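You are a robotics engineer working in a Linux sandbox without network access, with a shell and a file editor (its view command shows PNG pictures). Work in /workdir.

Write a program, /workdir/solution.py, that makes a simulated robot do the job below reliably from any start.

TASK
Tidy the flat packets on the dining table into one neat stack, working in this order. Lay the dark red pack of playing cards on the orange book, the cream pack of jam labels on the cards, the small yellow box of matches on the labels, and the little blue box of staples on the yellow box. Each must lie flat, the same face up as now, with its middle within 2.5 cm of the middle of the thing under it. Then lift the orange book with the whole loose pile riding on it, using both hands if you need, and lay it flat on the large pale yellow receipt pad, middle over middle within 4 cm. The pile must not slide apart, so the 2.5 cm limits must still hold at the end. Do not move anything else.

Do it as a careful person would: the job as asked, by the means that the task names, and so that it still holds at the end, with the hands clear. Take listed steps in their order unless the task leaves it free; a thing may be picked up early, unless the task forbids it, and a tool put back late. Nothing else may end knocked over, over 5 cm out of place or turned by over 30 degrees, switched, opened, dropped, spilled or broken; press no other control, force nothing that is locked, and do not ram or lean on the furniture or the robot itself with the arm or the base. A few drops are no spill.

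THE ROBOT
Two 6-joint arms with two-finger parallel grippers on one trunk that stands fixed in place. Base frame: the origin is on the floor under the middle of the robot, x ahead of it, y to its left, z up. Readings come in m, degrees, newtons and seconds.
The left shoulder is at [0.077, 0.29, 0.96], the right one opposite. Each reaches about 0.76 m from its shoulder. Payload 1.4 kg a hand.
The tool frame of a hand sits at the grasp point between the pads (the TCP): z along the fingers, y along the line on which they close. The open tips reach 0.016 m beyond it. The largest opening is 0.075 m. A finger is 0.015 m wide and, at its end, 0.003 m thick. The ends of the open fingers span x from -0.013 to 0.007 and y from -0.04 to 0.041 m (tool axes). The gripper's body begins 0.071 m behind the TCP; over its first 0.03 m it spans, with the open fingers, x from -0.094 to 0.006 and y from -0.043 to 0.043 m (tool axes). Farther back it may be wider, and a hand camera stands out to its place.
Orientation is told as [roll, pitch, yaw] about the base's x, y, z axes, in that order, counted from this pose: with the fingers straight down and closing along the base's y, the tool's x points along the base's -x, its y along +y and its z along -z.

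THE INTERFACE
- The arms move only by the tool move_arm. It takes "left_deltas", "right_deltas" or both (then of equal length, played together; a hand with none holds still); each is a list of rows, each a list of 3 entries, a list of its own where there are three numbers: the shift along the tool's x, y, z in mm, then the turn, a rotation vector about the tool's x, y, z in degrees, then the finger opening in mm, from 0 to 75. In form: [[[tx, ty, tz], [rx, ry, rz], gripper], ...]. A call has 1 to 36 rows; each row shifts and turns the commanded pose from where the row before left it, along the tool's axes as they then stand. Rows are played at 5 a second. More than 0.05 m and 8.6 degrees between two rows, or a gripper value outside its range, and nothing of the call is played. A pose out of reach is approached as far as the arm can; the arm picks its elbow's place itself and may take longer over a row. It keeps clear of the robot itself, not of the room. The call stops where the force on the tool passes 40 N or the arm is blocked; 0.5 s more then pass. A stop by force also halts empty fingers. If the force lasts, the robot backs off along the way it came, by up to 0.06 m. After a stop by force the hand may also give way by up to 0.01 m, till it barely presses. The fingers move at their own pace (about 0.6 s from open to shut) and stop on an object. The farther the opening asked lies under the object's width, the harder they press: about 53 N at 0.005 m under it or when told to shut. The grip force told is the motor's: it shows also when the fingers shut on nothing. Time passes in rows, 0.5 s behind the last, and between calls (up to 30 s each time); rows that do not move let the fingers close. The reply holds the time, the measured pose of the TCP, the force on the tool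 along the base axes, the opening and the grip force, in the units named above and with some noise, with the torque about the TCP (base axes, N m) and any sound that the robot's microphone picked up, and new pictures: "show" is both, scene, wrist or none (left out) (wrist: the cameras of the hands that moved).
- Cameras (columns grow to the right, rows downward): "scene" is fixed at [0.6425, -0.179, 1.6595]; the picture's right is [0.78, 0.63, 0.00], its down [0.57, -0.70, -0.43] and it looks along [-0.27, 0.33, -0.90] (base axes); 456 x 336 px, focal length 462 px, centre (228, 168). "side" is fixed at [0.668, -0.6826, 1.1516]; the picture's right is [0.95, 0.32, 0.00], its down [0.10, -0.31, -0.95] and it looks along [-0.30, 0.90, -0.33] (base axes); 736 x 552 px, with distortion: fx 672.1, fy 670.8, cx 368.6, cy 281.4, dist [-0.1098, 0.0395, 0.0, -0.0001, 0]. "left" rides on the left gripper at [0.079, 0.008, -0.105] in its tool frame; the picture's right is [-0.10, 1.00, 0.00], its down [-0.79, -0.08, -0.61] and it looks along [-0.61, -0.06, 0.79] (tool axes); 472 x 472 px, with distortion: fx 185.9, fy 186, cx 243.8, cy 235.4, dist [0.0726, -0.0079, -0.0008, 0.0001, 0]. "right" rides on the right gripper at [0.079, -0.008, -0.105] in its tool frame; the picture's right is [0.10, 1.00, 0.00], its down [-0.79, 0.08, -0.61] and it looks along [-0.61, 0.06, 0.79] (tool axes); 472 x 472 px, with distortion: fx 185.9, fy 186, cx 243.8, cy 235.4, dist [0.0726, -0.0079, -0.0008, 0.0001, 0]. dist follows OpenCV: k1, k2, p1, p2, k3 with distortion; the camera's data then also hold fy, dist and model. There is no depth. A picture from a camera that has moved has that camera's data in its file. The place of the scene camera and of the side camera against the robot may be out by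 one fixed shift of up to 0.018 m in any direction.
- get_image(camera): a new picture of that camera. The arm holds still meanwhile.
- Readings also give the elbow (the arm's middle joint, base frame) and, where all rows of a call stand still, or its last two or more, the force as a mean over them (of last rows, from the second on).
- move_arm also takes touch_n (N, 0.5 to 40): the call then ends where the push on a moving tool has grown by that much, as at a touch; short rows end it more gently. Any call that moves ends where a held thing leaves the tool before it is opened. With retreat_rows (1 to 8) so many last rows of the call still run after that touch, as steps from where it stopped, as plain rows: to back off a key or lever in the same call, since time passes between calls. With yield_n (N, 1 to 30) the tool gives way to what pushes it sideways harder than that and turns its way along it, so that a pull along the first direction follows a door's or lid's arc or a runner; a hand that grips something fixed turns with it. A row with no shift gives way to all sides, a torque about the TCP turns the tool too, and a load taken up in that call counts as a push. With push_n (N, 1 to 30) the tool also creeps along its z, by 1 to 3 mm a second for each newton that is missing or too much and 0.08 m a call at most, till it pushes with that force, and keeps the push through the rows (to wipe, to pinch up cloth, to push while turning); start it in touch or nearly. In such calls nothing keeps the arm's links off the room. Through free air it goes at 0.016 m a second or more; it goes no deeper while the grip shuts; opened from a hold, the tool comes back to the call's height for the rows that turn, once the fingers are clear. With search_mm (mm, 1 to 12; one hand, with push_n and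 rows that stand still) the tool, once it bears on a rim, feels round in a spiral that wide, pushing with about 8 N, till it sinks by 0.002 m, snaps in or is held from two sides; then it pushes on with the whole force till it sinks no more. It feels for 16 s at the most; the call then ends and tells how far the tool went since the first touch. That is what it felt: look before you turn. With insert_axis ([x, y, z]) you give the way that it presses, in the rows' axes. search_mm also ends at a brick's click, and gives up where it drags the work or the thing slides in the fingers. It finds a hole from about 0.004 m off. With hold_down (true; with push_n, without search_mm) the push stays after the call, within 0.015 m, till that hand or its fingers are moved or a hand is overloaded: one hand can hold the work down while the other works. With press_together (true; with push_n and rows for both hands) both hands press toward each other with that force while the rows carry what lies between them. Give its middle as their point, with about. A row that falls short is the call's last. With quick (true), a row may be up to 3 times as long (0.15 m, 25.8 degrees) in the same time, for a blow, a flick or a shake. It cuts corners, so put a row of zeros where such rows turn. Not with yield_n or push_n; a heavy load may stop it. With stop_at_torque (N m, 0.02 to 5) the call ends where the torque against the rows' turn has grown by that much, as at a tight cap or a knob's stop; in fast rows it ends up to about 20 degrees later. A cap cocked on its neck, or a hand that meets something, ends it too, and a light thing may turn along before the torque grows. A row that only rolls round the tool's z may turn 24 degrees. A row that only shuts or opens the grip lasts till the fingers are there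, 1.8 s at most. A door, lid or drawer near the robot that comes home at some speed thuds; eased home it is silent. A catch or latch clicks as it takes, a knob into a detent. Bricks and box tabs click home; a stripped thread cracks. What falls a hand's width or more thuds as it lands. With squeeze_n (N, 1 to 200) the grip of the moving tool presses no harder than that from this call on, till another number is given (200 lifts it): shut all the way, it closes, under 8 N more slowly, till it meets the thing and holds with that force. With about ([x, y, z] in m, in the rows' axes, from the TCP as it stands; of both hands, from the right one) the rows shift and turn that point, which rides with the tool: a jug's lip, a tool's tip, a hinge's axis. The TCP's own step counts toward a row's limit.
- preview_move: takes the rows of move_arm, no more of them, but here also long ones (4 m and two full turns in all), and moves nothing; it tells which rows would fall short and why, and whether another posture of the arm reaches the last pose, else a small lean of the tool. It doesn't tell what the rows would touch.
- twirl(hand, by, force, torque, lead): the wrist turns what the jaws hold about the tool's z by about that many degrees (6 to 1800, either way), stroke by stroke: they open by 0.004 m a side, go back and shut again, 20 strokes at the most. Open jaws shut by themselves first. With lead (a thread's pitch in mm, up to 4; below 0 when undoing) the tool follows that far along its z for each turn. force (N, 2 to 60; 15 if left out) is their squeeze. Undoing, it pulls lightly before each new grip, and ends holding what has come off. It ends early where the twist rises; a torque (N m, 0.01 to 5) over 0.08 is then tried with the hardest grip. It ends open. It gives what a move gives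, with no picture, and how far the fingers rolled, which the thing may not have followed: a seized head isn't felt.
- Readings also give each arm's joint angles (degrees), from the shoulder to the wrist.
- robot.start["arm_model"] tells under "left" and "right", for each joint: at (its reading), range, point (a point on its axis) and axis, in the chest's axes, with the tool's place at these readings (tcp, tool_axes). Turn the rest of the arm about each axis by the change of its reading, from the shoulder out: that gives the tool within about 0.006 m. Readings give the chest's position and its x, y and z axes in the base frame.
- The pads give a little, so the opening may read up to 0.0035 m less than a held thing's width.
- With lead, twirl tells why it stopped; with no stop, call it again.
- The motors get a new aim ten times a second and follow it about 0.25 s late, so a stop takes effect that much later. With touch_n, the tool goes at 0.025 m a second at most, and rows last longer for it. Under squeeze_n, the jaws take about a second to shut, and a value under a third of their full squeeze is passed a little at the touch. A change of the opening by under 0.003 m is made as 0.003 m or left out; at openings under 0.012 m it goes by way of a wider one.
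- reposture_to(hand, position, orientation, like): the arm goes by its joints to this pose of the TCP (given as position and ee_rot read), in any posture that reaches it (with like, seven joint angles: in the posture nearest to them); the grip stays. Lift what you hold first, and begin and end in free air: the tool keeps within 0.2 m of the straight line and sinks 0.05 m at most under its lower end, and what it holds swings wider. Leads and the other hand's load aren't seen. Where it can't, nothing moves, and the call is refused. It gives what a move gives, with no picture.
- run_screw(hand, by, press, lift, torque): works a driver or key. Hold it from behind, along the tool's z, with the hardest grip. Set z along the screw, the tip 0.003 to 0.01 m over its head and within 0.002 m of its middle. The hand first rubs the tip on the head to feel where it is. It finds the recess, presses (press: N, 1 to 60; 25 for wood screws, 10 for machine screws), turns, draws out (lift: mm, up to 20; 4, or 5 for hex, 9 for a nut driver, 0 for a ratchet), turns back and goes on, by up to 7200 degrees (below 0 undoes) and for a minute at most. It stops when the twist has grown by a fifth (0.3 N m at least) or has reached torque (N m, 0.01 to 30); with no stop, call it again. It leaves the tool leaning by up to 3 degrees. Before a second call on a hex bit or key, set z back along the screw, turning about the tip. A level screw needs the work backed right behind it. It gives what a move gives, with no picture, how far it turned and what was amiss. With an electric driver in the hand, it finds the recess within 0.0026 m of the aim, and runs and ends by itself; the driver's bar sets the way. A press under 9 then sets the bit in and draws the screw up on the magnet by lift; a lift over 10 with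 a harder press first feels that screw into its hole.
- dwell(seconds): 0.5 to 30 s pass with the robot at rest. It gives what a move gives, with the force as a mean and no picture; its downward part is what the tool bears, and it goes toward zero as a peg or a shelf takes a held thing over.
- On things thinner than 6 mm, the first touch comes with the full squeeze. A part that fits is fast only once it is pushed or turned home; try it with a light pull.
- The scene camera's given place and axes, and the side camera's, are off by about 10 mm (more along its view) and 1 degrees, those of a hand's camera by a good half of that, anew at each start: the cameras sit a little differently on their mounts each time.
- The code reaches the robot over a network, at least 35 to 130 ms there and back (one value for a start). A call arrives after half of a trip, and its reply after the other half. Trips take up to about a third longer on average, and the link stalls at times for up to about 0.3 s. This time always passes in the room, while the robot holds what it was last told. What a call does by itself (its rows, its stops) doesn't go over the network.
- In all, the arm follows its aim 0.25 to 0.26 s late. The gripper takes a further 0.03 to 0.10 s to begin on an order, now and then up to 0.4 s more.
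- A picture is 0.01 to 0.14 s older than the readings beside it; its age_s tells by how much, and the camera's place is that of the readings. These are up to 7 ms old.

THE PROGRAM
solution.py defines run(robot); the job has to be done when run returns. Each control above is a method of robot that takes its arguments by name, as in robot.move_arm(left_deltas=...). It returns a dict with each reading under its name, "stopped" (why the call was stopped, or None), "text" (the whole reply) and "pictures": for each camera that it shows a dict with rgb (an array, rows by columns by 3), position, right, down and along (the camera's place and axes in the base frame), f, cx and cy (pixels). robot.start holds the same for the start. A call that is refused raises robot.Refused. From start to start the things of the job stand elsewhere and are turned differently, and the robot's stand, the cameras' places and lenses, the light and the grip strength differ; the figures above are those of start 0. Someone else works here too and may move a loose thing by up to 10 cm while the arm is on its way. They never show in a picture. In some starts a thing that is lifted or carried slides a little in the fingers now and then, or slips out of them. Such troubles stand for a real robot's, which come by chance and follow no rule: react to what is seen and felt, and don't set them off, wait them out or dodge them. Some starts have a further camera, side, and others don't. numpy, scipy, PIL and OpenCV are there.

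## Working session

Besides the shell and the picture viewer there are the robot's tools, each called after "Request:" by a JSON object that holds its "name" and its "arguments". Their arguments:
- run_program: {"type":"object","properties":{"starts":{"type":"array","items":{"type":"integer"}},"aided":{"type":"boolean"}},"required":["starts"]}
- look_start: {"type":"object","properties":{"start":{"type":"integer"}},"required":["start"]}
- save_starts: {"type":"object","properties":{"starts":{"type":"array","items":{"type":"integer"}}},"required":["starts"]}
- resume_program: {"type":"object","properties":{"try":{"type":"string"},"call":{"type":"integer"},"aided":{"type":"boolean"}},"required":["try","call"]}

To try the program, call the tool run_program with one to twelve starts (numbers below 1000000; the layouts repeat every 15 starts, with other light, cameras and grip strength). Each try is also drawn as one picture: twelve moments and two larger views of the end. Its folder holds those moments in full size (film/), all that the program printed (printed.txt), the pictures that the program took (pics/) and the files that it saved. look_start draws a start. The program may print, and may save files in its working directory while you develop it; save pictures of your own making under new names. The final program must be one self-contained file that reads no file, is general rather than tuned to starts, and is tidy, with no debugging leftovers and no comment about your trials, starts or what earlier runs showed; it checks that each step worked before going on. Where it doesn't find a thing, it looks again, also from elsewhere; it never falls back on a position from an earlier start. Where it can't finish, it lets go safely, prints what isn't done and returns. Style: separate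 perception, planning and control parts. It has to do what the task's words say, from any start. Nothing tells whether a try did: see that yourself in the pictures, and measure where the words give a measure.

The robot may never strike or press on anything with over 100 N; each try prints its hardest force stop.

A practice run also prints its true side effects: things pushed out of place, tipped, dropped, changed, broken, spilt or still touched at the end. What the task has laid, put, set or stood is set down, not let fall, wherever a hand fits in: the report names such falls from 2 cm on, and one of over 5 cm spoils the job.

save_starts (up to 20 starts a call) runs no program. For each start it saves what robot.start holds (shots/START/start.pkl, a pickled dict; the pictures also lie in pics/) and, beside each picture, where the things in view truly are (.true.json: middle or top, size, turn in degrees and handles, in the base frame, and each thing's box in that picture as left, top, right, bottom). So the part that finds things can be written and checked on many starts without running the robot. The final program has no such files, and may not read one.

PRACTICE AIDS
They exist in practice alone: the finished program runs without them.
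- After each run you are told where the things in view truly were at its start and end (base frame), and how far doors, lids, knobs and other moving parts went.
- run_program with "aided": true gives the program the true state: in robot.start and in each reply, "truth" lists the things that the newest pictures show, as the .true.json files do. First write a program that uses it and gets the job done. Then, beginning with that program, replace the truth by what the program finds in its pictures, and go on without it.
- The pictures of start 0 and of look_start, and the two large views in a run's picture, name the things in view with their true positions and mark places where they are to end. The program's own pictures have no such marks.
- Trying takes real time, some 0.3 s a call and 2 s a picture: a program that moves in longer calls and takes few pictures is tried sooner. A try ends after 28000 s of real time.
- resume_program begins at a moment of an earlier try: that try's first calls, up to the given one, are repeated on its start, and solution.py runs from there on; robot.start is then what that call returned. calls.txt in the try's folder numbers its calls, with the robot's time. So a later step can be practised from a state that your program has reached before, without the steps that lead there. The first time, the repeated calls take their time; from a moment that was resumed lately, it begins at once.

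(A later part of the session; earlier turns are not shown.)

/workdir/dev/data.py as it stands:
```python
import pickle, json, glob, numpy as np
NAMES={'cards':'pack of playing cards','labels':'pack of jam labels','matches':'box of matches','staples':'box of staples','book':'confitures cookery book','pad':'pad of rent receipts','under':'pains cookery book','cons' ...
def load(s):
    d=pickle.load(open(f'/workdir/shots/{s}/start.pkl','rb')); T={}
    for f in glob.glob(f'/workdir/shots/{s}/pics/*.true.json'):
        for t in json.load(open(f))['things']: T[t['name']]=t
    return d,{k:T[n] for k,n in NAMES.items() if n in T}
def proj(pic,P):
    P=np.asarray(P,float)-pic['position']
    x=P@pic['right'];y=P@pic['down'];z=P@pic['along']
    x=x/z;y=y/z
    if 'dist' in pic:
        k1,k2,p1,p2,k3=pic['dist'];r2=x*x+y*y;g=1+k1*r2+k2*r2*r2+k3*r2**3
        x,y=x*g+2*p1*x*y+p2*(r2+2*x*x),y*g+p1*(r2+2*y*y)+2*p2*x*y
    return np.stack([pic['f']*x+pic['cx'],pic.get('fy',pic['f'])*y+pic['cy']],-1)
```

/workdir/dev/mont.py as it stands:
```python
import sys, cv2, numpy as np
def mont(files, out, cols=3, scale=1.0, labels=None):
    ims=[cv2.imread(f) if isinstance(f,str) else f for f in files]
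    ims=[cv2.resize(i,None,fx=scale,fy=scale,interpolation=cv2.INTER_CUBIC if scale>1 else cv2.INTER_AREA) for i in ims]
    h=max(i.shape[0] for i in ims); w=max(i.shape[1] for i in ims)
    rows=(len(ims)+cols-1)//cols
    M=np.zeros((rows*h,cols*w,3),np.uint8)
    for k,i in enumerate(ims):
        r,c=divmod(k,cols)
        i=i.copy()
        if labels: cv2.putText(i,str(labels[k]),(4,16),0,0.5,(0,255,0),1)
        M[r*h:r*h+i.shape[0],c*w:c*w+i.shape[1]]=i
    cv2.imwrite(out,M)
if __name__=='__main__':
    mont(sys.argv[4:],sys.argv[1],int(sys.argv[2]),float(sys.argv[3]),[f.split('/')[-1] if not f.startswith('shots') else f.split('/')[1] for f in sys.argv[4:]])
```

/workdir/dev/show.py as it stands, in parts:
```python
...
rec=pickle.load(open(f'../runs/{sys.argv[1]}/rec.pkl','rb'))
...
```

View /workdir/runs/013_start5/film.png

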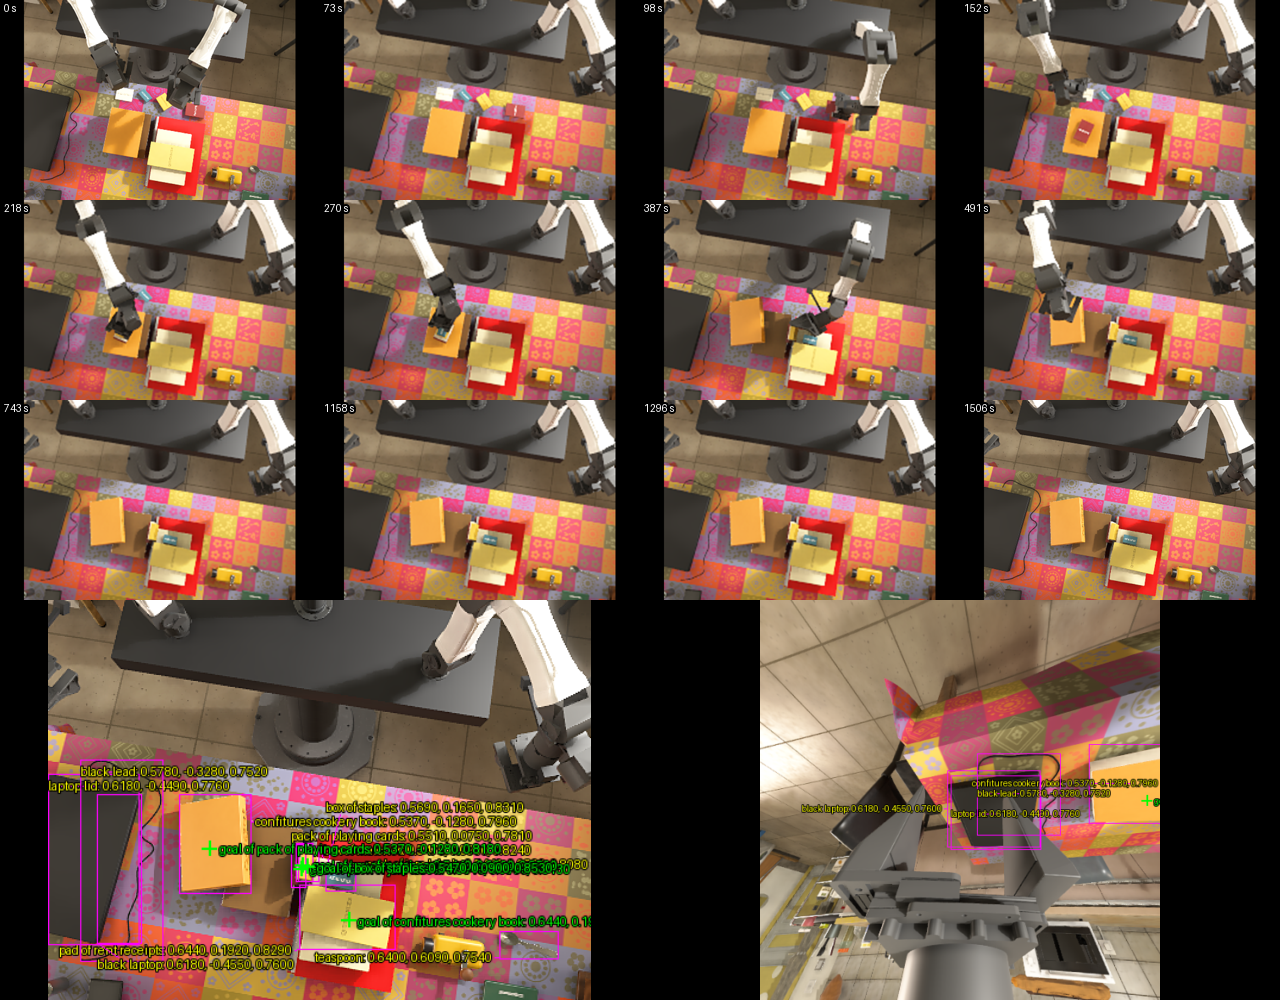

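```bash
cd /workdir/dev && cat lib.py | head -60; cat show.py; cat > dump.py <<'E'
import sys,pickle,numpy as np
np.set_printoptions(precision=4,suppress=True,linewidth=250)
L=pickle.load(open(f'/workdir/runs/{sys.argv[1]}/rec.pkl','rb'))
a,b=int(sys.argv[2]),int(sys.argv[3]); sides=sys.argv[4:] or ['right']
for i in range(a,b+1):
    n,k,o=L[i]
    s=f"{i} t{o['time_s']:.1f} {n} "
    for sd in sides:
        d=k.get(sd+'_deltas')
        s+=f"{sd[0]} rows {len(d) if d else 0} "
        if d: s+=f"sum {np.sum([r[0] for r in d],0).round(1)} {np.sum([r[1] for r in d],0).round(1)} g{d[-1][2]:.0f} "
        s+=f"p {np.array(o[sd+'_position'])} r {np.array(o[sd+'_ee_rot'])} F {np.array(o[sd+'_ft_force'])} M {np.array(o[sd+'_moment'])} op {o[sd+'_opening']} gf {o[sd+'_grip_force']} "
    s+=f"{o['stopped'] or ''} {'PIC' if o.get('pictures') else ''}"
    ex=[l for l in o['text'].split('\n') if 'sound' in l or 'left the' in l or 'slid' in l or 'slip' in l]
    print(s,ex or '')
E
python3 dump.py 013_start5 198 244
```

```text
import sys,glob; sys.path.insert(0,'/workdir/dev')
_src=''.join(open(f).read() for f in sorted(glob.glob('/workdir/dev/src/*.py')))
open('/workdir/dev/_all.py','w').write(_src)
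from _all import *
from data import load, NAMES
from mont import mont
KINDS=dict(cards=CARDS,labels=LABELS,matches=MATCHES,staples=STAPLES,book=BOOK,pad=PAD,red=BINDER)
def true_pose(k,t):
    off={'cards':90,'pad':90,'book':90,'red':90}.get(k,0)
    c=np.array(t['centre'],float)
    if k=='red': c[2]=0.7665
    yaw=t['yaw']+off if k!='book' else 0
    return lying(c,rad(yaw))
def read_pose(o,h):
    return Pose(np.array(o[h+'_position']),Rotation.from_euler('xyz',o[h+'_ee_rot'],degrees=True).as_matrix()@FINGERS_DOWN)
def draw(view,items,scale=2,usable=None):
    im=cv2.resize(view.rgb[...,::-1],None,fx=scale,fy=scale,interpolation=cv2.INTER_CUBIC)
    if usable is not None:
        m=cv2.resize(usable,None,fx=scale,fy=scale,interpolation=cv2.INTER_NEAREST); im[m==0]=im[m==0]//2+40
    for thing,pose,col in items:
        m=box_model(thing,110); c=view.camera
        P,_,w,_=m.edges(((pose.p-c.p)@c.R)[None],(c.R.T@pose.R)[None])
        for u,ww in zip(view.pixels(P[0]),w[0]):
            if ww>0 and abs(u).max()<5000: cv2.circle(im,tuple(np.rint((u+.5)*scale-.5).astype(int).tolist()),1,col,-1)
    return im
np.set_printoptions(precision=3,suppress=True,linewidth=200)
import pickle,time
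KINDS.update(under=LOWER_BOOK,cons=CREAM_BOOK,laptop=LAPTOP)
def layout(s):
    d,T=load(s%15); by=T['book']['centre'][1]
    P={k:true_pose(k,T[k]) for k in('cards','labels','matches','staples','book','pad')}
    P['under']=lying([0.57,by+0.03,0.77],0); P['cons']=lying([0.64,by+0.22,0.803],rad(2)); P['red']=lying([0.63,by+0.238,0.7665],0); P['laptop']=lying([0.618,by-0.415,0.765],rad(-3))
    return P
def views_of(path,most=1000):
    rec=pickle.load(open(path,'rb'))
    class R: start=rec[0][2]
    H={s:Hand(R,s) for s in('left','right')}; out=[]
    for i,(n,k,o) in enumerate(rec[1:],1):
        if sum(v.name!='scene' for v in out)>=most: break
        for c,p in (o.get('pictures') or {}).items():
            if c=='scene':
                v=View(p); v.camera=Pose(v.camera.p,squared_up(v,v.usable,rad(1.5))[0])
            elif c in H: H[c].read(o); v=H[c].view=View(p); H[c].orient(())
            else: continue
            v.name=c; v.call=i; v.reply=o; out.append(v)
    return out
import _all as _A
_A.say=lambda *a: print(*[round(float(x),3) if isinstance(x,float) else x for x in a])
_A.note=lambda *a: None
_A.believe=lambda *a: None
"""show.py rundir call [call ...] : pictures with the sightings drawn in"""
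from lib import *
BY={t.name:t for t in THINGS}
rec=pickle.load(open(f'../runs/{sys.argv[1]}/rec.pkl','rb'))
notes=[n for _,k,_ in rec for n in k.get('notes',[])]
ims=[]
for c in map(int,sys.argv[2:]):
    o=rec[c][2]
    for side,p in (o.get('pictures') or {}).items():
        v=View(p); im=cv2.resize(v.rgb[...,::-1],None,fx=1.5,fy=1.5,interpolation=cv2.INTER_CUBIC)
        for n in notes:
            if n[1]==c and n[2]==side:
                cam=Pose(n[6],n[7]); th=BY[n[3]]; m=box_model(th,110)
                P,_,w,_=m.edges(((n[4]-cam.p)@cam.R)[None],(cam.R.T@n[5])[None])
                for u,ww in zip(v.pixels(P[0]),w[0]):
                    if ww>0 and abs(u).max()<5000: cv2.circle(im,tuple(np.rint((u+.5)*1.5-.5).astype(int).tolist()),1,(0,255,0) if n[0]!='glance' else (255,255,0),-1)
        im=np.ascontiguousarray(im[::-1,::-1]); cv2.putText(im,f'{c} {side}',(5,20),0,0.7,(0,0,255),2); ims.append(im)
while len(ims)%2 and len(ims)>1: ims.append(ims[0]*0)
n=3 if len(ims)%3==0 else min(2,len(ims))
cv2.imwrite('m.png',np.vstack([np.hstack(ims[i:i+n]) for i in range(0,len(ims),n)]))
198 t329.2 move_arm r rows 1 sum [0. 0. 0.] [0. 0. 0.] g52 p [ 0.5027 -0.1512  0.8066] r [ 87.6   2.  -15.1] F [-3.2 -0.3  3.2] M [-0.01  0.03 -0.02] op 0.0524 gf 0.1  PIC 
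199 t330.6 move_arm r rows 3 sum [ 1.7 -0.8 22.2] [ 0.4 -0.1 -0.1] g52 p [ 0.5053 -0.1297  0.8041] r [ 87.6   1.9 -15. ] F [-2.7 -1.3  3.8] M [0.01 0.04 0.02] op 0.0524 gf 0.0   
200 t331.3 move_arm r rows 1 sum [-1.   0.6  3.8] [ 0.4 -0.2 -0.1] g52 p [ 0.5057 -0.1258  0.7996] r [ 86.8   2.4 -15.3] F [-2.   0.  -1.8] M [ 0.01 -0.01 -0.02] op 0.0524 gf 0.1   
201 t332.1 move_arm r rows 1 sum [-1.5  4.9  3.7] [ 0.1 -0.1 -0.1] g52 p [ 0.5059 -0.1221  0.7993] r [ 86.6   2.8 -15.2] F [-1.7 -0.6 -2.9] M [ 0.01 -0.08  0.05] op 0.0524 gf 0.0   
202 t332.8 move_arm r rows 1 sum [-2.2  5.2  3.7] [ 0.  -0.2 -0.5] g52 p [ 0.5103 -0.1196  0.8052] r [ 86.6   2.  -15.6] F [-0.6 -0.4 -2.5] M [ 0.04 -0.07  0.03] op 0.0524 gf 0.0   
203 t333.6 move_arm r rows 1 sum [ 0.7 -0.4  4. ] [ 0. -0. -0.] g52 p [ 0.5108 -0.115   0.8051] r [ 86.6   1.9 -15.6] F [-0.3 -0.7 -2.3] M [ 0.01 -0.02  0.03] op 0.0524 gf 0.0   
204 t334.4 move_arm r rows 1 sum [ 0.1 -0.3  4. ] [ 0. -0. -0.] g52 p [ 0.5119 -0.1106  0.8062] r [ 86.6   1.7 -15.5] F [-0.3 -0.6 -1.2] M [-0.01 -0.03  0.06] op 0.0524 gf 0.1   
205 t335.1 move_arm r rows 1 sum [ 0.  -1.6  4.1] [ 0. -0. -0.] g52 p [ 0.513  -0.1076  0.8067] r [ 86.6   1.6 -15.5] F [-3.8 -0.3  3.4] M [0.01 0.   0.  ] op 0.0524 gf 0.1   
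206 t335.9 move_arm r rows 1 sum [ 0.3 -2.3  2.6] [ 0. -0. -0.] g52 p [ 0.5147 -0.1046  0.8081] r [ 86.7   1.2 -15.6] F [-3.3 -0.1  2.7] M [-0.03 -0.02  0.02] op 0.0524 gf 0.0   
207 t336.6 move_arm r rows 1 sum [ 1.  -3.8  2.6] [ 0. -0. -0.] g52 p [ 0.5165 -0.1023  0.8066] r [ 86.8   1.  -15.6] F [-3.3 -1.3  4. ] M [-0.01  0.01  0.05] op 0.0524 gf 0.1   
208 t337.4 move_arm r rows 1 sum [ 2.  -2.5  2.5] [0.1 0.  0.1] g52 p [ 0.5151 -0.0983  0.8027] r [ 86.8   1.1 -15.5] F [-1.4 -1.   4. ] M [-0.03  0.03  0.03] op 0.0524 gf 0.1   
209 t338.2 move_arm r rows 1 sum [-0.1  0.6  2.4] [ 0.1 -0.   0. ] g52 p [ 0.5154 -0.098   0.803 ] r [ 86.8   1.1 -15.5] F [-3.  -1.5  3.3] M [-0.05  0.01  0.02] op 0.0524 gf 0.0   
210 t338.9 move_arm r rows 1 sum [0.  0.3 2.5] [ 0.1 -0.   0. ] g52 p [ 0.5155 -0.0978  0.803 ] r [ 86.8   1.1 -15.6] F [-3.8 -2.4  3.2] M [-0.07 -0.01  0.05] op 0.0524 gf 0.5   
211 t339.7 move_arm r rows 1 sum [ 0.1 -0.9 -4.9] [-0.1  0.  -0.1] g52 p [ 0.5155 -0.0986  0.803 ] r [ 86.8   1.1 -15.5] F [-1.5  0.1  1.7] M [-0.02  0.03  0.01] op 0.0524 gf 0.1   
212 t341.2 move_arm r rows 1 sum [0. 0. 0.] [0. 0. 0.] g0 p [ 0.5155 -0.0984  0.8043] r [ 86.9   1.  -15.4] F [-2.  -1.1  2.3] M [ 0.59 -0.05  0.06] op 0.0363 gf 57.1   
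213 t341.9 move_arm r rows 1 sum [0. 0. 0.] [0. 0. 0.] g0 p [ 0.5155 -0.0984  0.8043] r [ 86.9   1.  -15.4] F [-1.9 -1.   1.9] M [ 0.6  -0.04  0.01] op 0.0363 gf 57.5   
214 t344.5 move_arm r rows 10 sum [-23.6  59.2   5.2] [ -5.5   0.4 -16. ] g0 p [ 0.519  -0.0989  0.811 ] r [ 87.7  -0.5 -15.5] F [-0.4  0.9 -9.6] M [-0.38  0.74  0.01] op 0.036 gf 56.3   
215 t345.4 move_arm r rows 2 sum [5.6 7.  2.2] [-0.5  0.2  1.4] g0 p [ 0.5167 -0.0951  0.813 ] r [ 87.9  -0.4 -15.6] F [  6.4   0.6 -17.4] M [-0.55  0.46  0.04] op 0.036 gf 56.9   
216 t346.4 move_arm r rows 2 sum [ 3.1  3.8 -1. ] [-0.2  0.3  1.4] g0 p [ 0.5123 -0.0955  0.816 ] r [ 87.9   0.8 -15.5] F [  5.9   0.3 -16.3] M [-0.62  0.47 -0.01] op 0.036 gf 57.0   
217 t347.1 move_arm r rows 0 p [ 0.5122 -0.0954  0.8157] r [ 87.9   0.9 -15.5] F [  3.7  -0.1 -13.6] M [-0.61  0.56  0.03] op 0.036 gf 57.2  PIC 
218 t348.7 move_arm r rows 4 sum [-8.1 22.1  1.1] [-0.5 -1.   0.1] g0 p [ 0.5195 -0.095   0.8603] r [ 90.2  -4.  -14.8] F [ 1.5 -1.2 -3.1] M [-0.99  0.41 -0.07] op 0.0434 gf 56.5   
219 t349.5 move_arm r rows 0 p [ 0.519  -0.0954  0.8577] r [ 89.9  -3.2 -14.7] F [-0.2 -0.1  0.2] M [-0.64  0.36  0.02] op 0.0397 gf 57.4   
220 t350.9 move_arm r rows 4 sum [  7.3 -18.5  -3. ] [ 0.2 -0.8  1.9] g0 p [ 0.5137 -0.0958  0.8425] r [ 89.9  -0.9 -15.5] F [-3.6 -0.5 -0.8] M [-0.6   0.46  0.07] op 0.0394 gf 57.3   
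221 t353.4 move_arm r rows 10 sum [  9.  -27.3  -3.5] [3.3 0.1 8.9] g0 p [ 0.5115 -0.0959  0.8319] r [ 88.8   0.8 -15.4] F [-1.8 -0.8  0. ] M [-0.01 -0.04  0.03] op 0.0378 gf 57.1   
222 t354.8 move_arm r rows 4 sum [  2.1 -10.6  -0.6] [1.1 0.1 1.7] g0 p [ 0.5107 -0.0965  0.8279] r [ 88.4   0.9 -15.4] F [-1.3  0.  -0.2] M [-0.01 -0.09 -0.04] op 0.0372 gf 57.2   
223 t355.7 move_arm r rows 2 sum [ 0.6 -4.  -0.7] [0.4 0.  0.1] g0 p [ 0.51   -0.0965  0.8241] r [ 88.    0.5 -15.4] F [-0.7 -1.1  0.3] M [ 0.07 -0.14 -0.06] op 0.0369 gf 57.1   
224 t356.7 move_arm r rows 2 sum [ 0.6 -3.8 -0.1] [ 0.4 -0.  -0.4] g0 p [ 0.5095 -0.0962  0.8218] r [ 87.7   0.2 -15.3] F [ 1.3  0.1 -0.2] M [ 0.16 -0.12  0.03] op 0.0366 gf 57.3   
225 t357.4 move_arm r rows 1 sum [ 0.5 -2.3  0.2] [ 0.3  0.1 -0.3] g0 p [ 0.5093 -0.0964  0.8201] r [ 87.5   0.2 -15.2] F [-2.8 -0.8 -0.3] M [ 0.21 -0.1  -0.01] op 0.0363 gf 57.1   
226 t358.2 move_arm r rows 1 sum [ 0.1 -1.7 -0.2] [ 0.2  0.1 -0. ] g0 p [ 0.5093 -0.0964  0.8199] r [ 87.5   0.3 -15.2] F [-3.  -1.6  0. ] M [ 0.21 -0.11 -0.04] op 0.0363 gf 57.1   
227 t359.1 move_arm r rows 1 sum [0. 0. 0.] [0. 0. 0.] g48 p [ 0.5094 -0.0964  0.8171] r [ 86.9   1.2 -15.4] F [-1.7 -1.4 -1.2] M [-0.01 -0.05  0.09] op 0.0487 gf 1.9   
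228 t359.9 move_arm r rows 1 sum [0. 0. 0.] [0. 0. 0.] g48 p [ 0.5094 -0.0964  0.817 ] r [ 86.9   1.2 -15.4] F [-1.3 -0.9 -2.2] M [ 0.   -0.07  0.1 ] op 0.0487 gf 2.2   
229 t360.9 move_arm r rows 2 sum [ 0.  -0.5 -9.5] [-0.1 -0.   0. ] g48 p [ 0.5069 -0.0998  0.8143] r [ 86.7   1.2 -15.7] F [ 3.9  3.1 -3.6] M [0.03 0.03 0.05] op 0.0487 gf 1.1   
230 t361.8 move_arm r rows 2 sum [ -1.2   1.9 -15.3] [-0.1 -0.   0. ] g48 p [ 0.5063 -0.1182  0.8115] r [ 86.6   1.7 -16.7] F [ 2.1  2.3 -4. ] M [0.05 0.01 0.01] op 0.0487 gf 2.1   
231 t362.8 move_arm r rows 2 sum [ 3.1  4.9 -7. ] [-0.3  0.7 -0.3] g48 p [ 0.5002 -0.123   0.8111] r [ 86.7   2.3 -16. ] F [ 3.6  2.  -6.9] M [ 0.    0.   -0.04] op 0.0487 gf 1.8   
232 t363.7 move_arm r rows 2 sum [ -1.3   5.3 -10.3] [-0.2  0.3 -0.5] g48 p [ 0.4982 -0.133   0.8168] r [ 87.3   1.5 -15.7] F [ 3.6  1.5 -8.2] M [ 0.01  0.01 -0.06] op 0.0487 gf 1.6   
233 t364.7 move_arm r rows 2 sum [-0.8 -0.2 -9.4] [-0.1 -0.   0. ] g48 p [ 0.4959 -0.1413  0.8169] r [ 87.4   1.7 -15.6] F [ 1.6  2.2 -6.7] M [ 0.   -0.07 -0.07] op 0.0487 gf 1.6   
234 t365.7 move_arm r rows 2 sum [ -0.8  -0.3 -10.2] [-0.1 -0.   0. ] g48 p [ 0.4938 -0.1521  0.8171] r [ 87.5   1.4 -15.6] F [ 3.7  1.6 -8. ] M [-0.02 -0.03 -0.04] op 0.0487 gf 1.8   
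235 t366.4 move_arm r rows 1 sum [0. 0. 0.] [0. 0. 0.] g48 p [ 0.4938 -0.1521  0.8171] r [ 87.5   1.4 -15.6] F [ 3.8  1.9 -7.3] M [ 0.   -0.07 -0.04] op 0.0487 gf 2.2  PIC 
236 t367.7 move_arm r rows 2 sum [ 0.2 -0.6 -8.7] [-0. -0. -0.] g48 p [ 0.4921 -0.1601  0.8174] r [ 87.5   1.4 -15.7] F [ 5.   2.1 -8.7] M [-0.02 -0.02 -0.05] op 0.0487 gf 1.6   
237 t368.6 move_arm r rows 2 sum [ 0.7 -1.2 -9.1] [-0. -0. -0.] g48 p [ 0.4908 -0.1689  0.8175] r [ 87.5   1.3 -15.8] F [ 3.3  2.4 -7.6] M [ 0.   -0.04 -0.05] op 0.0487 gf 1.9   
238 t369.6 move_arm r rows 2 sum [ 1.8 -1.6 -8.8] [ 0.2 -0.8 -0. ] g48 p [ 0.4862 -0.1773  0.8165] r [ 87.4   1.1 -16.3] F [ 4.8  1.  -7.8] M [ 0.03  0.05 -0.02] op 0.0487 gf 2.2   
239 t370.6 move_arm r rows 2 sum [-0.5 -0.9 -8.1] [ 0.3 -1.1  0.1] g48 p [ 0.485  -0.1868  0.8162] r [ 87.3   1.3 -17.4] F [ 4.5  2.1 -6.9] M [ 0.04 -0.02 -0.01] op 0.0487 gf 2.2   
240 t371.3 move_arm r rows 1 sum [ 0.9 -0.9 -7.3] [ 0.5 -0.9  0. ] g48 p [ 0.4826 -0.1927  0.8176] r [ 86.8   0.9 -18.1] F [ 3.8  1.9 -7.2] M [ 0.02 -0.02 -0.02] op 0.0487 gf 2.5   
241 t372.1 move_arm r rows 1 sum [ 0.2 -2.2 -0.9] [ 0.2 -0.1  0.3] g48 p [ 0.4821 -0.1926  0.8163] r [ 86.6   1.  -18.2] F [ 3.5  1.5 -6.7] M [ 0.04 -0.03 -0.02] op 0.0487 gf 1.5   
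242 t372.9 move_arm r rows 1 sum [-0.3 -0.9 -0.9] [ 0.1 -0.1  0.2] g48 p [ 0.4809 -0.1932  0.8144] r [ 86.4   1.1 -18.2] F [ 0.7  3.3 -6. ] M [ 0.02 -0.06 -0.03] op 0.0487 gf 1.7   
243 t373.7 move_arm r rows 1 sum [0. 0. 0.] [0. 0. 0.] g48 p [ 0.4809 -0.1933  0.8143] r [ 86.3   1.1 -18.2] F [ 3.1  2.1 -5.9] M [ 0.05 -0.07  0.03] op 0.0487 gf 1.6  PIC 
244 t375.3 move_arm r rows 0 p [ 0.4808 -0.1933  0.8142] r [ 86.3   1.2 -18.2] F [ 3.2  0.7 -5.1] M [ 0.04 -0.02  0.02] op 0.0487 gf 2.2   
```

```bash
cd /workdir/dev && python3 - <<'E'
import pickle,numpy as np
L=pickle.load(open('/workdir/runs/013_start5/rec.pkl','rb'))
print(L[218][2]['text'][:1500])
print(L[218][1])
for i in list(range(212,236)):
    o=L[i][2]
    T={x['name']:x for x in o.get('truth') or []}
    print(i,[(n.split()[-1][:5],T[n]['centre'],T[n].get('tilt')) for n in('confitures cookery book','pack of playing cards','box of staples') if n in T])
print(T.get('confitures cookery book'))
E
cat /workdir/runs/013_start5/calls.txt | sed -n '214,224p' | cut -c1-200; ls /workdir/runs/013_start5 /workdir/runs/013_start5/film; python3 show.py 013_start5 217 235
```

```text
time_s: 348.7
left_position: [0.5388, 0.0831, 0.8801]
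left_ee_rot: [-86.5, 0.5, 38.2]
left_ft_force: [-1.0, 0.7, 2.0]
left_moment: [0.09, 0.06, 0.0]
left_opening: 0.058
left_grip_force: 0.1
left_joint angles: [8.2, 52.2, 0.0, 115.0, -72.4, 46.4, 87.1]
left_elbow: [0.286, 0.267, 1.122]
right_position: [0.5195, -0.095, 0.8603]
right_ee_rot: [90.2, -4.0, -14.8]
right_ft_force: [1.5, -1.2, -3.1]
right_moment: [-0.99, 0.41, -0.07]
right_opening: 0.0434
right_grip_force: 56.5
right_joint angles: [4.1, 63.5, 0.0, 99.1, -73.3, 18.9, 86.6]
right_elbow: [0.316, -0.282, 1.0781]
right joints allow a turn about the tool's z of: [30.0, -130.0]
chest position: [0.0003, 0.0002, 0.9599]
chest axes: [[1.0, 0.0, -0.0002], [0.0, 1.0, 0.0], [0.0002, 0.0, 1.0]]
{'right_deltas': [[[-2.0407661480883466, 5.518816312005237, 0.2665740354003132], [-0.12192028407526433, -0.24961202295968724, 0.013018358209191663], 0.0], [[-2.021604904116292, 5.521691798048289, 0.2770388342807073], [-0.11657243760421854, -0.24053929067253396, 0.01298515467055803], 0.0], [[-2.013564214648267, 5.532528359614708, 0.2942362891348166], [-0.11767146836104972, -0.23915730605664215, 0.013331341139056657], 0.0], [[-2.005807366632917, 5.543129181407647, 0.31160356394135946], [-0.11919399780052534, -0.2382295295591234, 0.013730339749348704], 0.0]], 'notes': [('watch', 217, 'left', 'orange book', array([ 0.57121998, -0.03530443,  0.81322779]), array([[ 0.99912191, -0.03855418, -0.0164008 ],
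       [ 0.03904118,  0.99877233,  0.03048955],
       [ 0.01520516, -0.03110309,  0.99940052]]), array([0.38508799, 0.12174058, 0.89125164]), array([[ 0.0682467 ,  0.24979037,  0.9658919 ],
       [ 0.05418209,  0.96579237, -0.25359296],
       [-0.99619611,  0.06964093,  0.05237798]]), 1.4539853939132872)]}
212 [('book', [0.57, -0.04, 0.808], 90), ('cards', [0.567, -0.039, 0.834], 0), ('stapl', [0.562, -0.034, 0.878], 0)]
213 [('book', [0.57, -0.04, 0.808], 90), ('cards', [0.567, -0.039, 0.834], 0), ('stapl', [0.562, -0.034, 0.878], 0)]
214 [('book', [0.571, -0.038, 0.811], 90), ('cards', [0.568, -0.036, 0.837], 2), ('stapl', [0.563, -0.031, 0.881], 2)]
215 [('book', [0.569, -0.036, 0.813], 90), ('cards', [0.566, -0.034, 0.839], 2), ('stapl', [0.561, -0.028, 0.882], 2)]
216 [('book', [0.565, -0.035, 0.815], 89), ('cards', [0.562, -0.033, 0.841], 2), ('stapl', [0.557, -0.028, 0.884], 2)]
217 [('book', [0.564, -0.035, 0.815], 89), ('cards', [0.562, -0.033, 0.841], 2), ('stapl', [0.557, -0.028, 0.884], 2)]
218 [('book', [0.568, -0.024, 0.838], 88), ('cards', [0.558, 0.064, 0.827], 40), ('stapl', [0.581, 0.108, 0.856], 31)]
219 [('book', [0.568, -0.018, 0.844], 90), ('cards', [0.553, 0.076, 0.781], 74), ('stapl', [0.569, 0.163, 0.831], 0)]
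220 [('book', [0.563, -0.019, 0.828], 88), ('cards', [0.553, 0.076, 0.781], 74), ('stapl', [0.569, 0.163, 0.831], 0)]
221 [('book', [0.562, -0.017, 0.823], 88), ('cards', [0.553, 0.076, 0.781], 74), ('stapl', [0.569, 0.163, 0.831], 0)]
222 [('book', [0.562, -0.017, 0.821], 89), ('cards', [0.553, 0.076, 0.781], 75), ('stapl', [0.569, 0.163, 0.831], 0)]
223 [('book', [0.562, -0.017, 0.818], 90), ('cards', [0.553, 0.076, 0.781], 75), ('stapl', [0.569, 0.163, 0.831], 0)]
224 [('book', [0.562, -0.017, 0.817], 90), ('cards', [0.553, 0.076, 0.781], 75), ('stapl', [0.569, 0.163, 0.831], 0)]
225 [('book', [0.562, -0.017, 0.816], 90), ('cards', [0.553, 0.076, 0.781], 75), ('stapl', [0.569, 0.163, 0.831], 0)]
226 [('book', [0.562, -0.017, 0.816], 90), ('cards', [0.553, 0.076, 0.781], 75), ('stapl', [0.569, 0.163, 0.831], 0)]
227 [('book', [0.562, -0.018, 0.811], 90), ('cards', [0.553, 0.076, 0.781], 74), ('stapl', [0.569, 0.163, 0.831], 0)]
228 [('book', [0.562, -0.018, 0.811], 90), ('cards', [0.553, 0.076, 0.781], 74), ('stapl', [0.569, 0.163, 0.831], 0)]
229 [('book', [0.559, -0.02, 0.81], 90), ('cards', [0.553, 0.076, 0.781], 73), ('stapl', [0.569, 0.164, 0.831], 0)]
230 [('book', [0.555, -0.036, 0.808], 90), ('cards', [0.553, 0.076, 0.781], 73), ('stapl', [0.569, 0.164, 0.831], 0)]
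231 [('book', [0.55, -0.041, 0.808], 90), ('cards', [0.552, 0.076, 0.781], 73), ('stapl', [0.569, 0.164, 0.831], 0)]
232 [('book', [0.547, -0.048, 0.811], 90), ('cards', [0.552, 0.076, 0.781], 73), ('stapl', [0.569, 0.164, 0.831], 0)]
233 [('book', [0.544, -0.056, 0.811], 90), ('cards', [0.552, 0.076, 0.781], 73), ('stapl', [0.569, 0.164, 0.831], 0)]
234 [('book', [0.54, -0.065, 0.811], 90), ('cards', [0.552, 0.076, 0.781], 73), ('stapl', [0.569, 0.164, 0.831], 0)]
235 [('book', [0.54, -0.065, 0.811], 90), ('cards', [0.552, 0.076, 0.781], 73), ('stapl', [0.569, 0.164, 0.831], 0)]
{'name': 'confitures cookery book', 'centre': [0.54, -0.065, 0.811], 'size': [0.036, 0.15, 0.2], 'yaw': -81.0, 'tilt': 90, 'foot_top_z': [0.79, 0.832]}
214 344.5 s move_arm
215 345.4 s move_arm
216 346.4 s move_arm
217 347.1 s move_arm
218 348.7 s move_arm
219 349.5 s move_arm
220 350.9 s move_arm
221 353.4 s move_arm
222 354.8 s move_arm
223 355.7 s move_arm
224 356.7 s move_arm
/workdir/runs/013_start5:
calls.txt
film
film.png
log.txt
pics
printed.txt
rec.pkl
solution.py

/workdir/runs/013_start5/film:
00_0s.png
01_73s.png
02_98s.png
03_152s.png
04_218s.png
05_270s.png
06_387s.png
07_491s.png
08_743s.png
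09_1158s.png
10_1296s.png
11_1506s.png
```

View /workdir/dev/m.png

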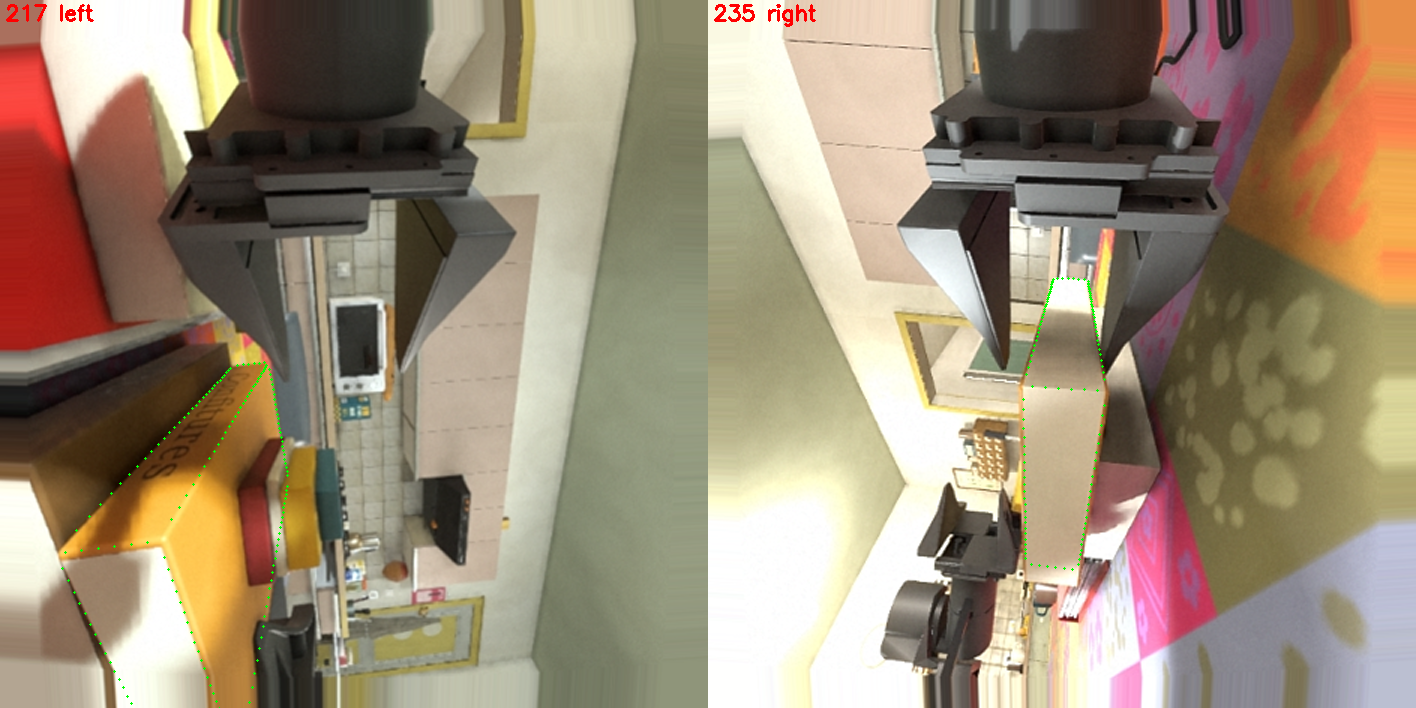

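```bash
cd /workdir/runs && for d in 011_* 012_* 013_*; do echo "== $d: $(grep -c 'book plan' $d/log.txt) plan; $(grep Setback $d/log.txt | head -3 | tr '\n' ' ' | cut -c1-200)"; grep "in hand" $d/log.txt | awk '{printf "%s %s %s %s %s %s | ", $1,$4,$5,$6,$7,$8}' | cut -c1-700; echo; done; cat ../dev/held.py
```

```text
== 011_start16: 0 plan; [86] Setback: a move was stopped in row 3 (right hand): the force on the tool passed its limit at 40 N (the readings are from after the stop); the commanded pose is now the measured one. [141] Setback
[45] [ 0.942 -0.204 -0.705] 0.2876 | [50] [ 0.102 -0.104 -0.078] 0.1515 | [89] [ 1.782 2.38 -1.65 ] | [92] [-0.276 -0.322 0.244] 0.5119 0.0587 | [145] [ 0.1 1.082 -0.58 ] | [148] [-0.113 -0.262 0.168] 0.3284 0.0591 | [202] [ 0.355 0.494 -0.207] 0.3868 | [205] [ 0.056 -0.066 -0.107] 0.1184 | [258] [ 0.787 0.067 -0.476] 0.4283 | [263] [-0.039 0.037 0.005] 0.2469 0.0587 | 

== 011_start22: 0 plan; [83] Setback: a move was stopped in row 5 (right hand): the held thing left the tool; the commanded pose is now the measured one. [130] Setback: the pack of playing cards is not where it was. [228] Se
[41] [ 1.449 -0.459 -8.09 ] | [43] [ 0.099 -0.02 -0.086] 0.1836 | [82] [ 3.198 -0.448 -5.878] 3.2592 | [195] [-2.514 -0.871 0.194] 0.5359 0.0596 | [198] [ 0.194 -0.094 -0.021] 0.3015 | 

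== 011_start3: 2 plan; [161] Setback: a move was stopped in row 8 (right hand): the held thing left the tool; the commanded pose is now the measured one. [271] Setback: a move was stopped in row 2 (right hand): the force on
[39] [ 0.466 -0.519 -5.877] 1.1691 | [42] [-0.227 0.964 -2.886] 3.3946 0.0598 | [83] [ 0.1 0.085 -1.99 ] | [87] [0.143 0.155 0.129] 0.4164 0.0598 | [121] [ 2.097 0.3 -0.402] 0.2583 | [126] [-0.251 0.059 0.109] 0.165 0.0589 | [208] [-0.548 -0.017 0.737] 0.7202 0.049 | [213] [ 0.127 -0.043 0.725] 2.1111 | [250] [-0.169 -0.082 0.658] 0.7836 0.0347 | [255] [-0.757 -0.175 0.417] 0.6493 0.0347 | [312] [-1.172 -0.136 -1.653] 1.1823 0.0345 | [315] [-0.068 0.187 -0.208] 0.792 0.0345 | 

== 011_start5: 1 plan; [64] Setback: the pack of jam labels is not where it was. [105] Setback: a move was stopped in row 5 (right hand): the held thing left the tool; the commanded pose is now the measured one. 
[44] [-2.454 0.381 1.193] 0.2879 0.0598 | [49] [-0.247 0.472 0.631] 2.0531 0.0598 | [148] [ 2.411 -0.625 -0.119] 0.3419 | [151] [ 0.348 -0.046 -0.177] 0.1199 | [188] [-1.466 0.033 -4.012] 2.4073 0.0484 | [192] [ 1.679 0.059 -0.445] 0.6013 | [229] [-2.292 0.043 0.974] 1.6356 0.0347 | [232] [0.059 0.484 0.052] 1.192 0.0347 | 

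== 012_start16: 2 plan; [195] Setback: the orange book is not where it was. 
[41] [-0.096 1.048 0.724] 0.2599 0.0597 | [44] [-0.411 -0.007 0.198] 0.2087 0.0597 | [78] [ 1.286 0.339 -1.804] 9.0008 | [82] [2.005 0.118 0.419] 0.9819 0.0587 | [119] [ 1.803 0.771 -1.532] 1.3059 | [123] [-2.286 -0.421 4.428] 5.5407 0.0488 | [160] [ 0.719 0.402 -0.293] 1.135 | [164] [-1.297 0.01 0.361] 0.9956 0.0347 | 

== 012_start22: 1 plan; 
[41] [ 0.986 -0.268 0.083] 0.6613 | [46] [-0.215 -0.374 -0.097] 0.5884 0.0596 | [83] [ 3.768 -0.58 -2.403] 0.3046 | [88] [ 0.125 -0.026 -0.16 ] | [127] [ 6.237 -0.557 0.165] 1.4779 | [131] [-2.32 -0.069 0.57 ] 0.4507 | [170] [-1.639 0.187 -0.54 ] 1.5587 | [175] [-0.428 -1.095 -0.009] 2.7334 0.0342 | 

== 012_start3: 1 plan; 
[39] [0.315 1.015 0.054] 0.1959 0.0598 | [42] [ 0.074 -0.114 -0.066] 0.4139 | [83] [-1.166 0.266 0.986] 0.3867 0.0598 | [86] [ 1.549 -0.06 -0.62 ] | [118] [ 1.654 0.308 -0.542] 0.2892 | [123] [ 0.072 0.013 -0.189] 0.3402 | [160] [-0.292 0.224 1.226] 0.6451 0.049 | [165] [ 0.071 0.269 -0.084] 0.3544 | [205] [0.415 0.109 0.84 ] 1.1119 | [209] [-1.612 -0.401 0.74 ] 0.6215 | 

== 012_start8: 1 plan; 
[62] [ 0.007 -0.529 0.291] 0.6665 | [65] [ 0.027 -0.218 0.019] 0.2874 | [103] [ 0.71 0.204 -0.316] 0.7433 | [108] [-0.783 0.076 0.578] 0.4369 0.0598 | [146] [ 0.116 0.263 -0.917] 0.5713 | [149] [-0.035 0.114 0.019] 0.2551 0.0589 | [184] [1.069 0.488 0.149] 0.5011 0.049 | [187] [-1.068 -0.227 0.951] 0.292 0.049 | [224] [-0.81 -0.018 0.578] 1.0125 0.0346 | [229] [-0.796 -0.001 0.15 ] 0.7583 | 

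== 013_start12: 1 plan; 
[43] [-0.92 0.174 0.438] 0.5452 0.0598 | [48] [ 0.185 -0.017 -0.154] 0.1118 | [86] [1.298 0.272 0.093] 0.4192 0.059 | [90] [-0.214 -0.063 -0.039] 0.2364 0.059 | [128] [0.442 0.058 0.208] 0.362 0.049 | [133] [0.152 0.183 0.223] 0.9179 0.049 | [173] [0.198 1.732 0.13 ] 1.5871 | [176] [ 0.174 0.259 -0.049] 0.471 | 

== 013_start14: 0 plan; [132] Setback: the fingers did not close on the pack of jam labels. [176] Setback: the fingers did not close on the pack of jam labels. [236] Setback: the fingers did not close on the pack of jam labe
[58] [0.41 0.226 0.797] 0.785 0.0597 | [61] [-0.216 -0.222 0.419] 0.2631 0.0597 | [95] [ 0.031 -0.049 0.61 ] | [97] [ 0.115 -0.083 -0.146] 0.2026 | 

== 013_start32: 1 plan; [27] Setback: the pack of playing cards is not where it was. 
[71] [-1.577 0.067 1.068] 0.9824 0.0595 | [76] [-1.273 0.291 0.467] 0.4236 0.0595 | [115] [ 2.102 -0.313 0.102] 0.4428 | [120] [ 0.141 -0.131 -0.014] 0.1623 | [154] [-0.662 0.321 0.544] 1.7121 0.0489 | [156] [ 0.142 -0.001 -0.127] 0.385 | [196] [-1.869 0.719 0.864] 1.2817 0.0342 | [201] [-0.164 1.819 0.44 ] 3.941 | 

== 013_start4: 1 plan; 
[45] [-0.606 0.263 0.977] 0.2726 0.0598 | [49] [ 0.948 -0.149 -0.403] 0.4596 | [81] [-0.136 0.065 -0.292] 0.3018 0.0588 | [84] [ 0.329 -0.011 -0.086] 0.2696 | [115] [-0.402 -0.231 -5.165] 3.4945 0.0488 | [119] [ 0.766 0.265 -0.693] 0.6973 | [152] [-0.014 -0.182 0.505] 0.9457 0.0346 | [157] [-0.394 0.182 -0.02 ] 0.6231 | 

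== 013_start5: 1 plan; [243] Setback: the book has slipped in the fingers. [288] Setback: cannot find the pack of playing cards, the box of matches, the box of staples. [327] Setback: cannot find the pack of playing cards, 
[44] [-1.905 0.165 1.46 ] 0.3236 | [46] [-0.814 -0.099 -3.235] 4.8175 0.0598 | [78] [ 3.369 -0.911 -1.856] 0.3455 | [80] [ 0.485 -0.113 -0.015] 0.2163 | [116] [-0.422 -0.386 0.058] 1.3405 0.0487 | [120] [-0.32 0.328 0.057] 0.6978 0.0487 | [157] [-2.153 -2.25 -1.445] 9.4434 0.0344 | [162] [-1.457 0.215 0.723] 0.3137 0.0344 | 

== 013_start51: 1 plan; 
[42] [-0.192 -0.03 -6.179] 0.5978 0.0592 | [47] [-0.047 0. -0.006] 0.1056 0.0592 | [84] [ 0.942 -0.206 -0.209] 0.9145 | [89] [-0.181 0.093 -0.04 ] 0.3056 | [125] [-0.289 0.234 0.217] 1.1308 0.0492 | [130] [-0.139 0.128 0.113] 0.2696 0.0492 | [167] [-0.494 0.39 0.706] 1.6832 0.0344 | [172] [-1.384 -1.221 0.299] 4.0603 0.0344 | 

== 013_start54: 1 plan; 
[40] [-0.402 -0.408 -2.581] 1.6254 0.0597 | [43] [ 0.2 -0.033 -0.597] 0.8697 | [76] [-0.87 0.334 -5.073] 3.194 0.0594 | [81] [ 1.216 -0.001 -0.344] 0.714 | [118] [ 3.574 0.211 -0.955] 0.5519 | [123] [ 0.032 0.051 -0.108] 0.2592 | [162] [ 0.333 0.228 -1.319] 0.8938 | [165] [-0.045 -0.055 0.324] 0.4904 0.0489 | [202] [2.088 0.008 0.354] 1.3736 0.0489 | [205] [-0.269 0.052 0.108] 0.1317 0.0489 | [250] [ 2.623 4.367 -1.042] 2.565 | [253] [-0.55 0.069 0.073] 2.3449 0.0594 | [402] [-0.758 0.43 0.73 ] 0.8572 | [405] [-1.086 0.553 -2.099] 2.0316 0.0343 | 

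== 013_start55: 0 plan; [83] Setback: the pack of jam labels is not where it was. [163] Setback: the pack of playing cards is not where it was. [173] Setback: the right hand met something 12 mm early. 
[60] [-0.041 -0.125 -1.73 ] 0.5072 | [62] [-0.55 0.291 0.214] 0.4272 0.0597 | [124] [ 0.079 0.079 -0.361] 0.3073 | [127] [-0.217 -0.001 0.213] 0.1373 0.0589 | [163] [ 5.807 -1.472 -0.667] 0.1406 | [165] [-1.859 0.083 0.026] 1.0641 0.0595 | [168] [ 0.396 -0.114 -0.301] 0.0912 | [177] [ 1.806 -0.014 0.203] 0.8524 | [180] [-0.228 0.026 0.116] 0.1248 0.0595 | [190] [0.172 0.151 0.274] 1.9361 0.0595 | [193] [-0.226 0.091 0.395] 0.7933 0.0595 | 

from lib import *
for r in sys.argv[1:]:
    rec=pickle.load(open(f'../runs/{r}/rec.pkl','rb')); print('==',r)
    prev=None
    for i,(n,k,o) in enumerate(rec[1:-1],1):
        for s in SIDES:
            rows=k.get(s+'_deltas')
            if not rows: continue
            if rows[-1][2]==0 and (o[s+'_opening']>0.01 or o['stopped']):
                tool=read_pose(o,s)
                c=[t for t in o.get('truth') or [] if any(w in t['name'] for w in ('pack','box'))]
                c=min(c,key=lambda t:np.linalg.norm(tool.p-t['centre']),default=None)
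                if c is None or (abs(o[s+'_opening']-0.0359)<0.0005 and abs(tool.R[2,2])<0.3): continue
                rel=tool.inverse().apply(c['centre'])
                if prev is None or prev[0]!=c['name'] or np.linalg.norm(rel-prev[1])>0.0035 or o['stopped']:
                    print(i,o['time_s'],s[0],c['name'][-7:],'rows',len(rows),'tool',tool.p,'rel',(1000*rel).round(1),'tilt',c['tilt'],'c',c['centre'],'op',o[s+'_opening'],o[s+'_grip_force'],(o['stopped'] or '')[:50], 'SOUND' if 'thud' in o['text'] else '')
                prev=(c['name'],rel)
```

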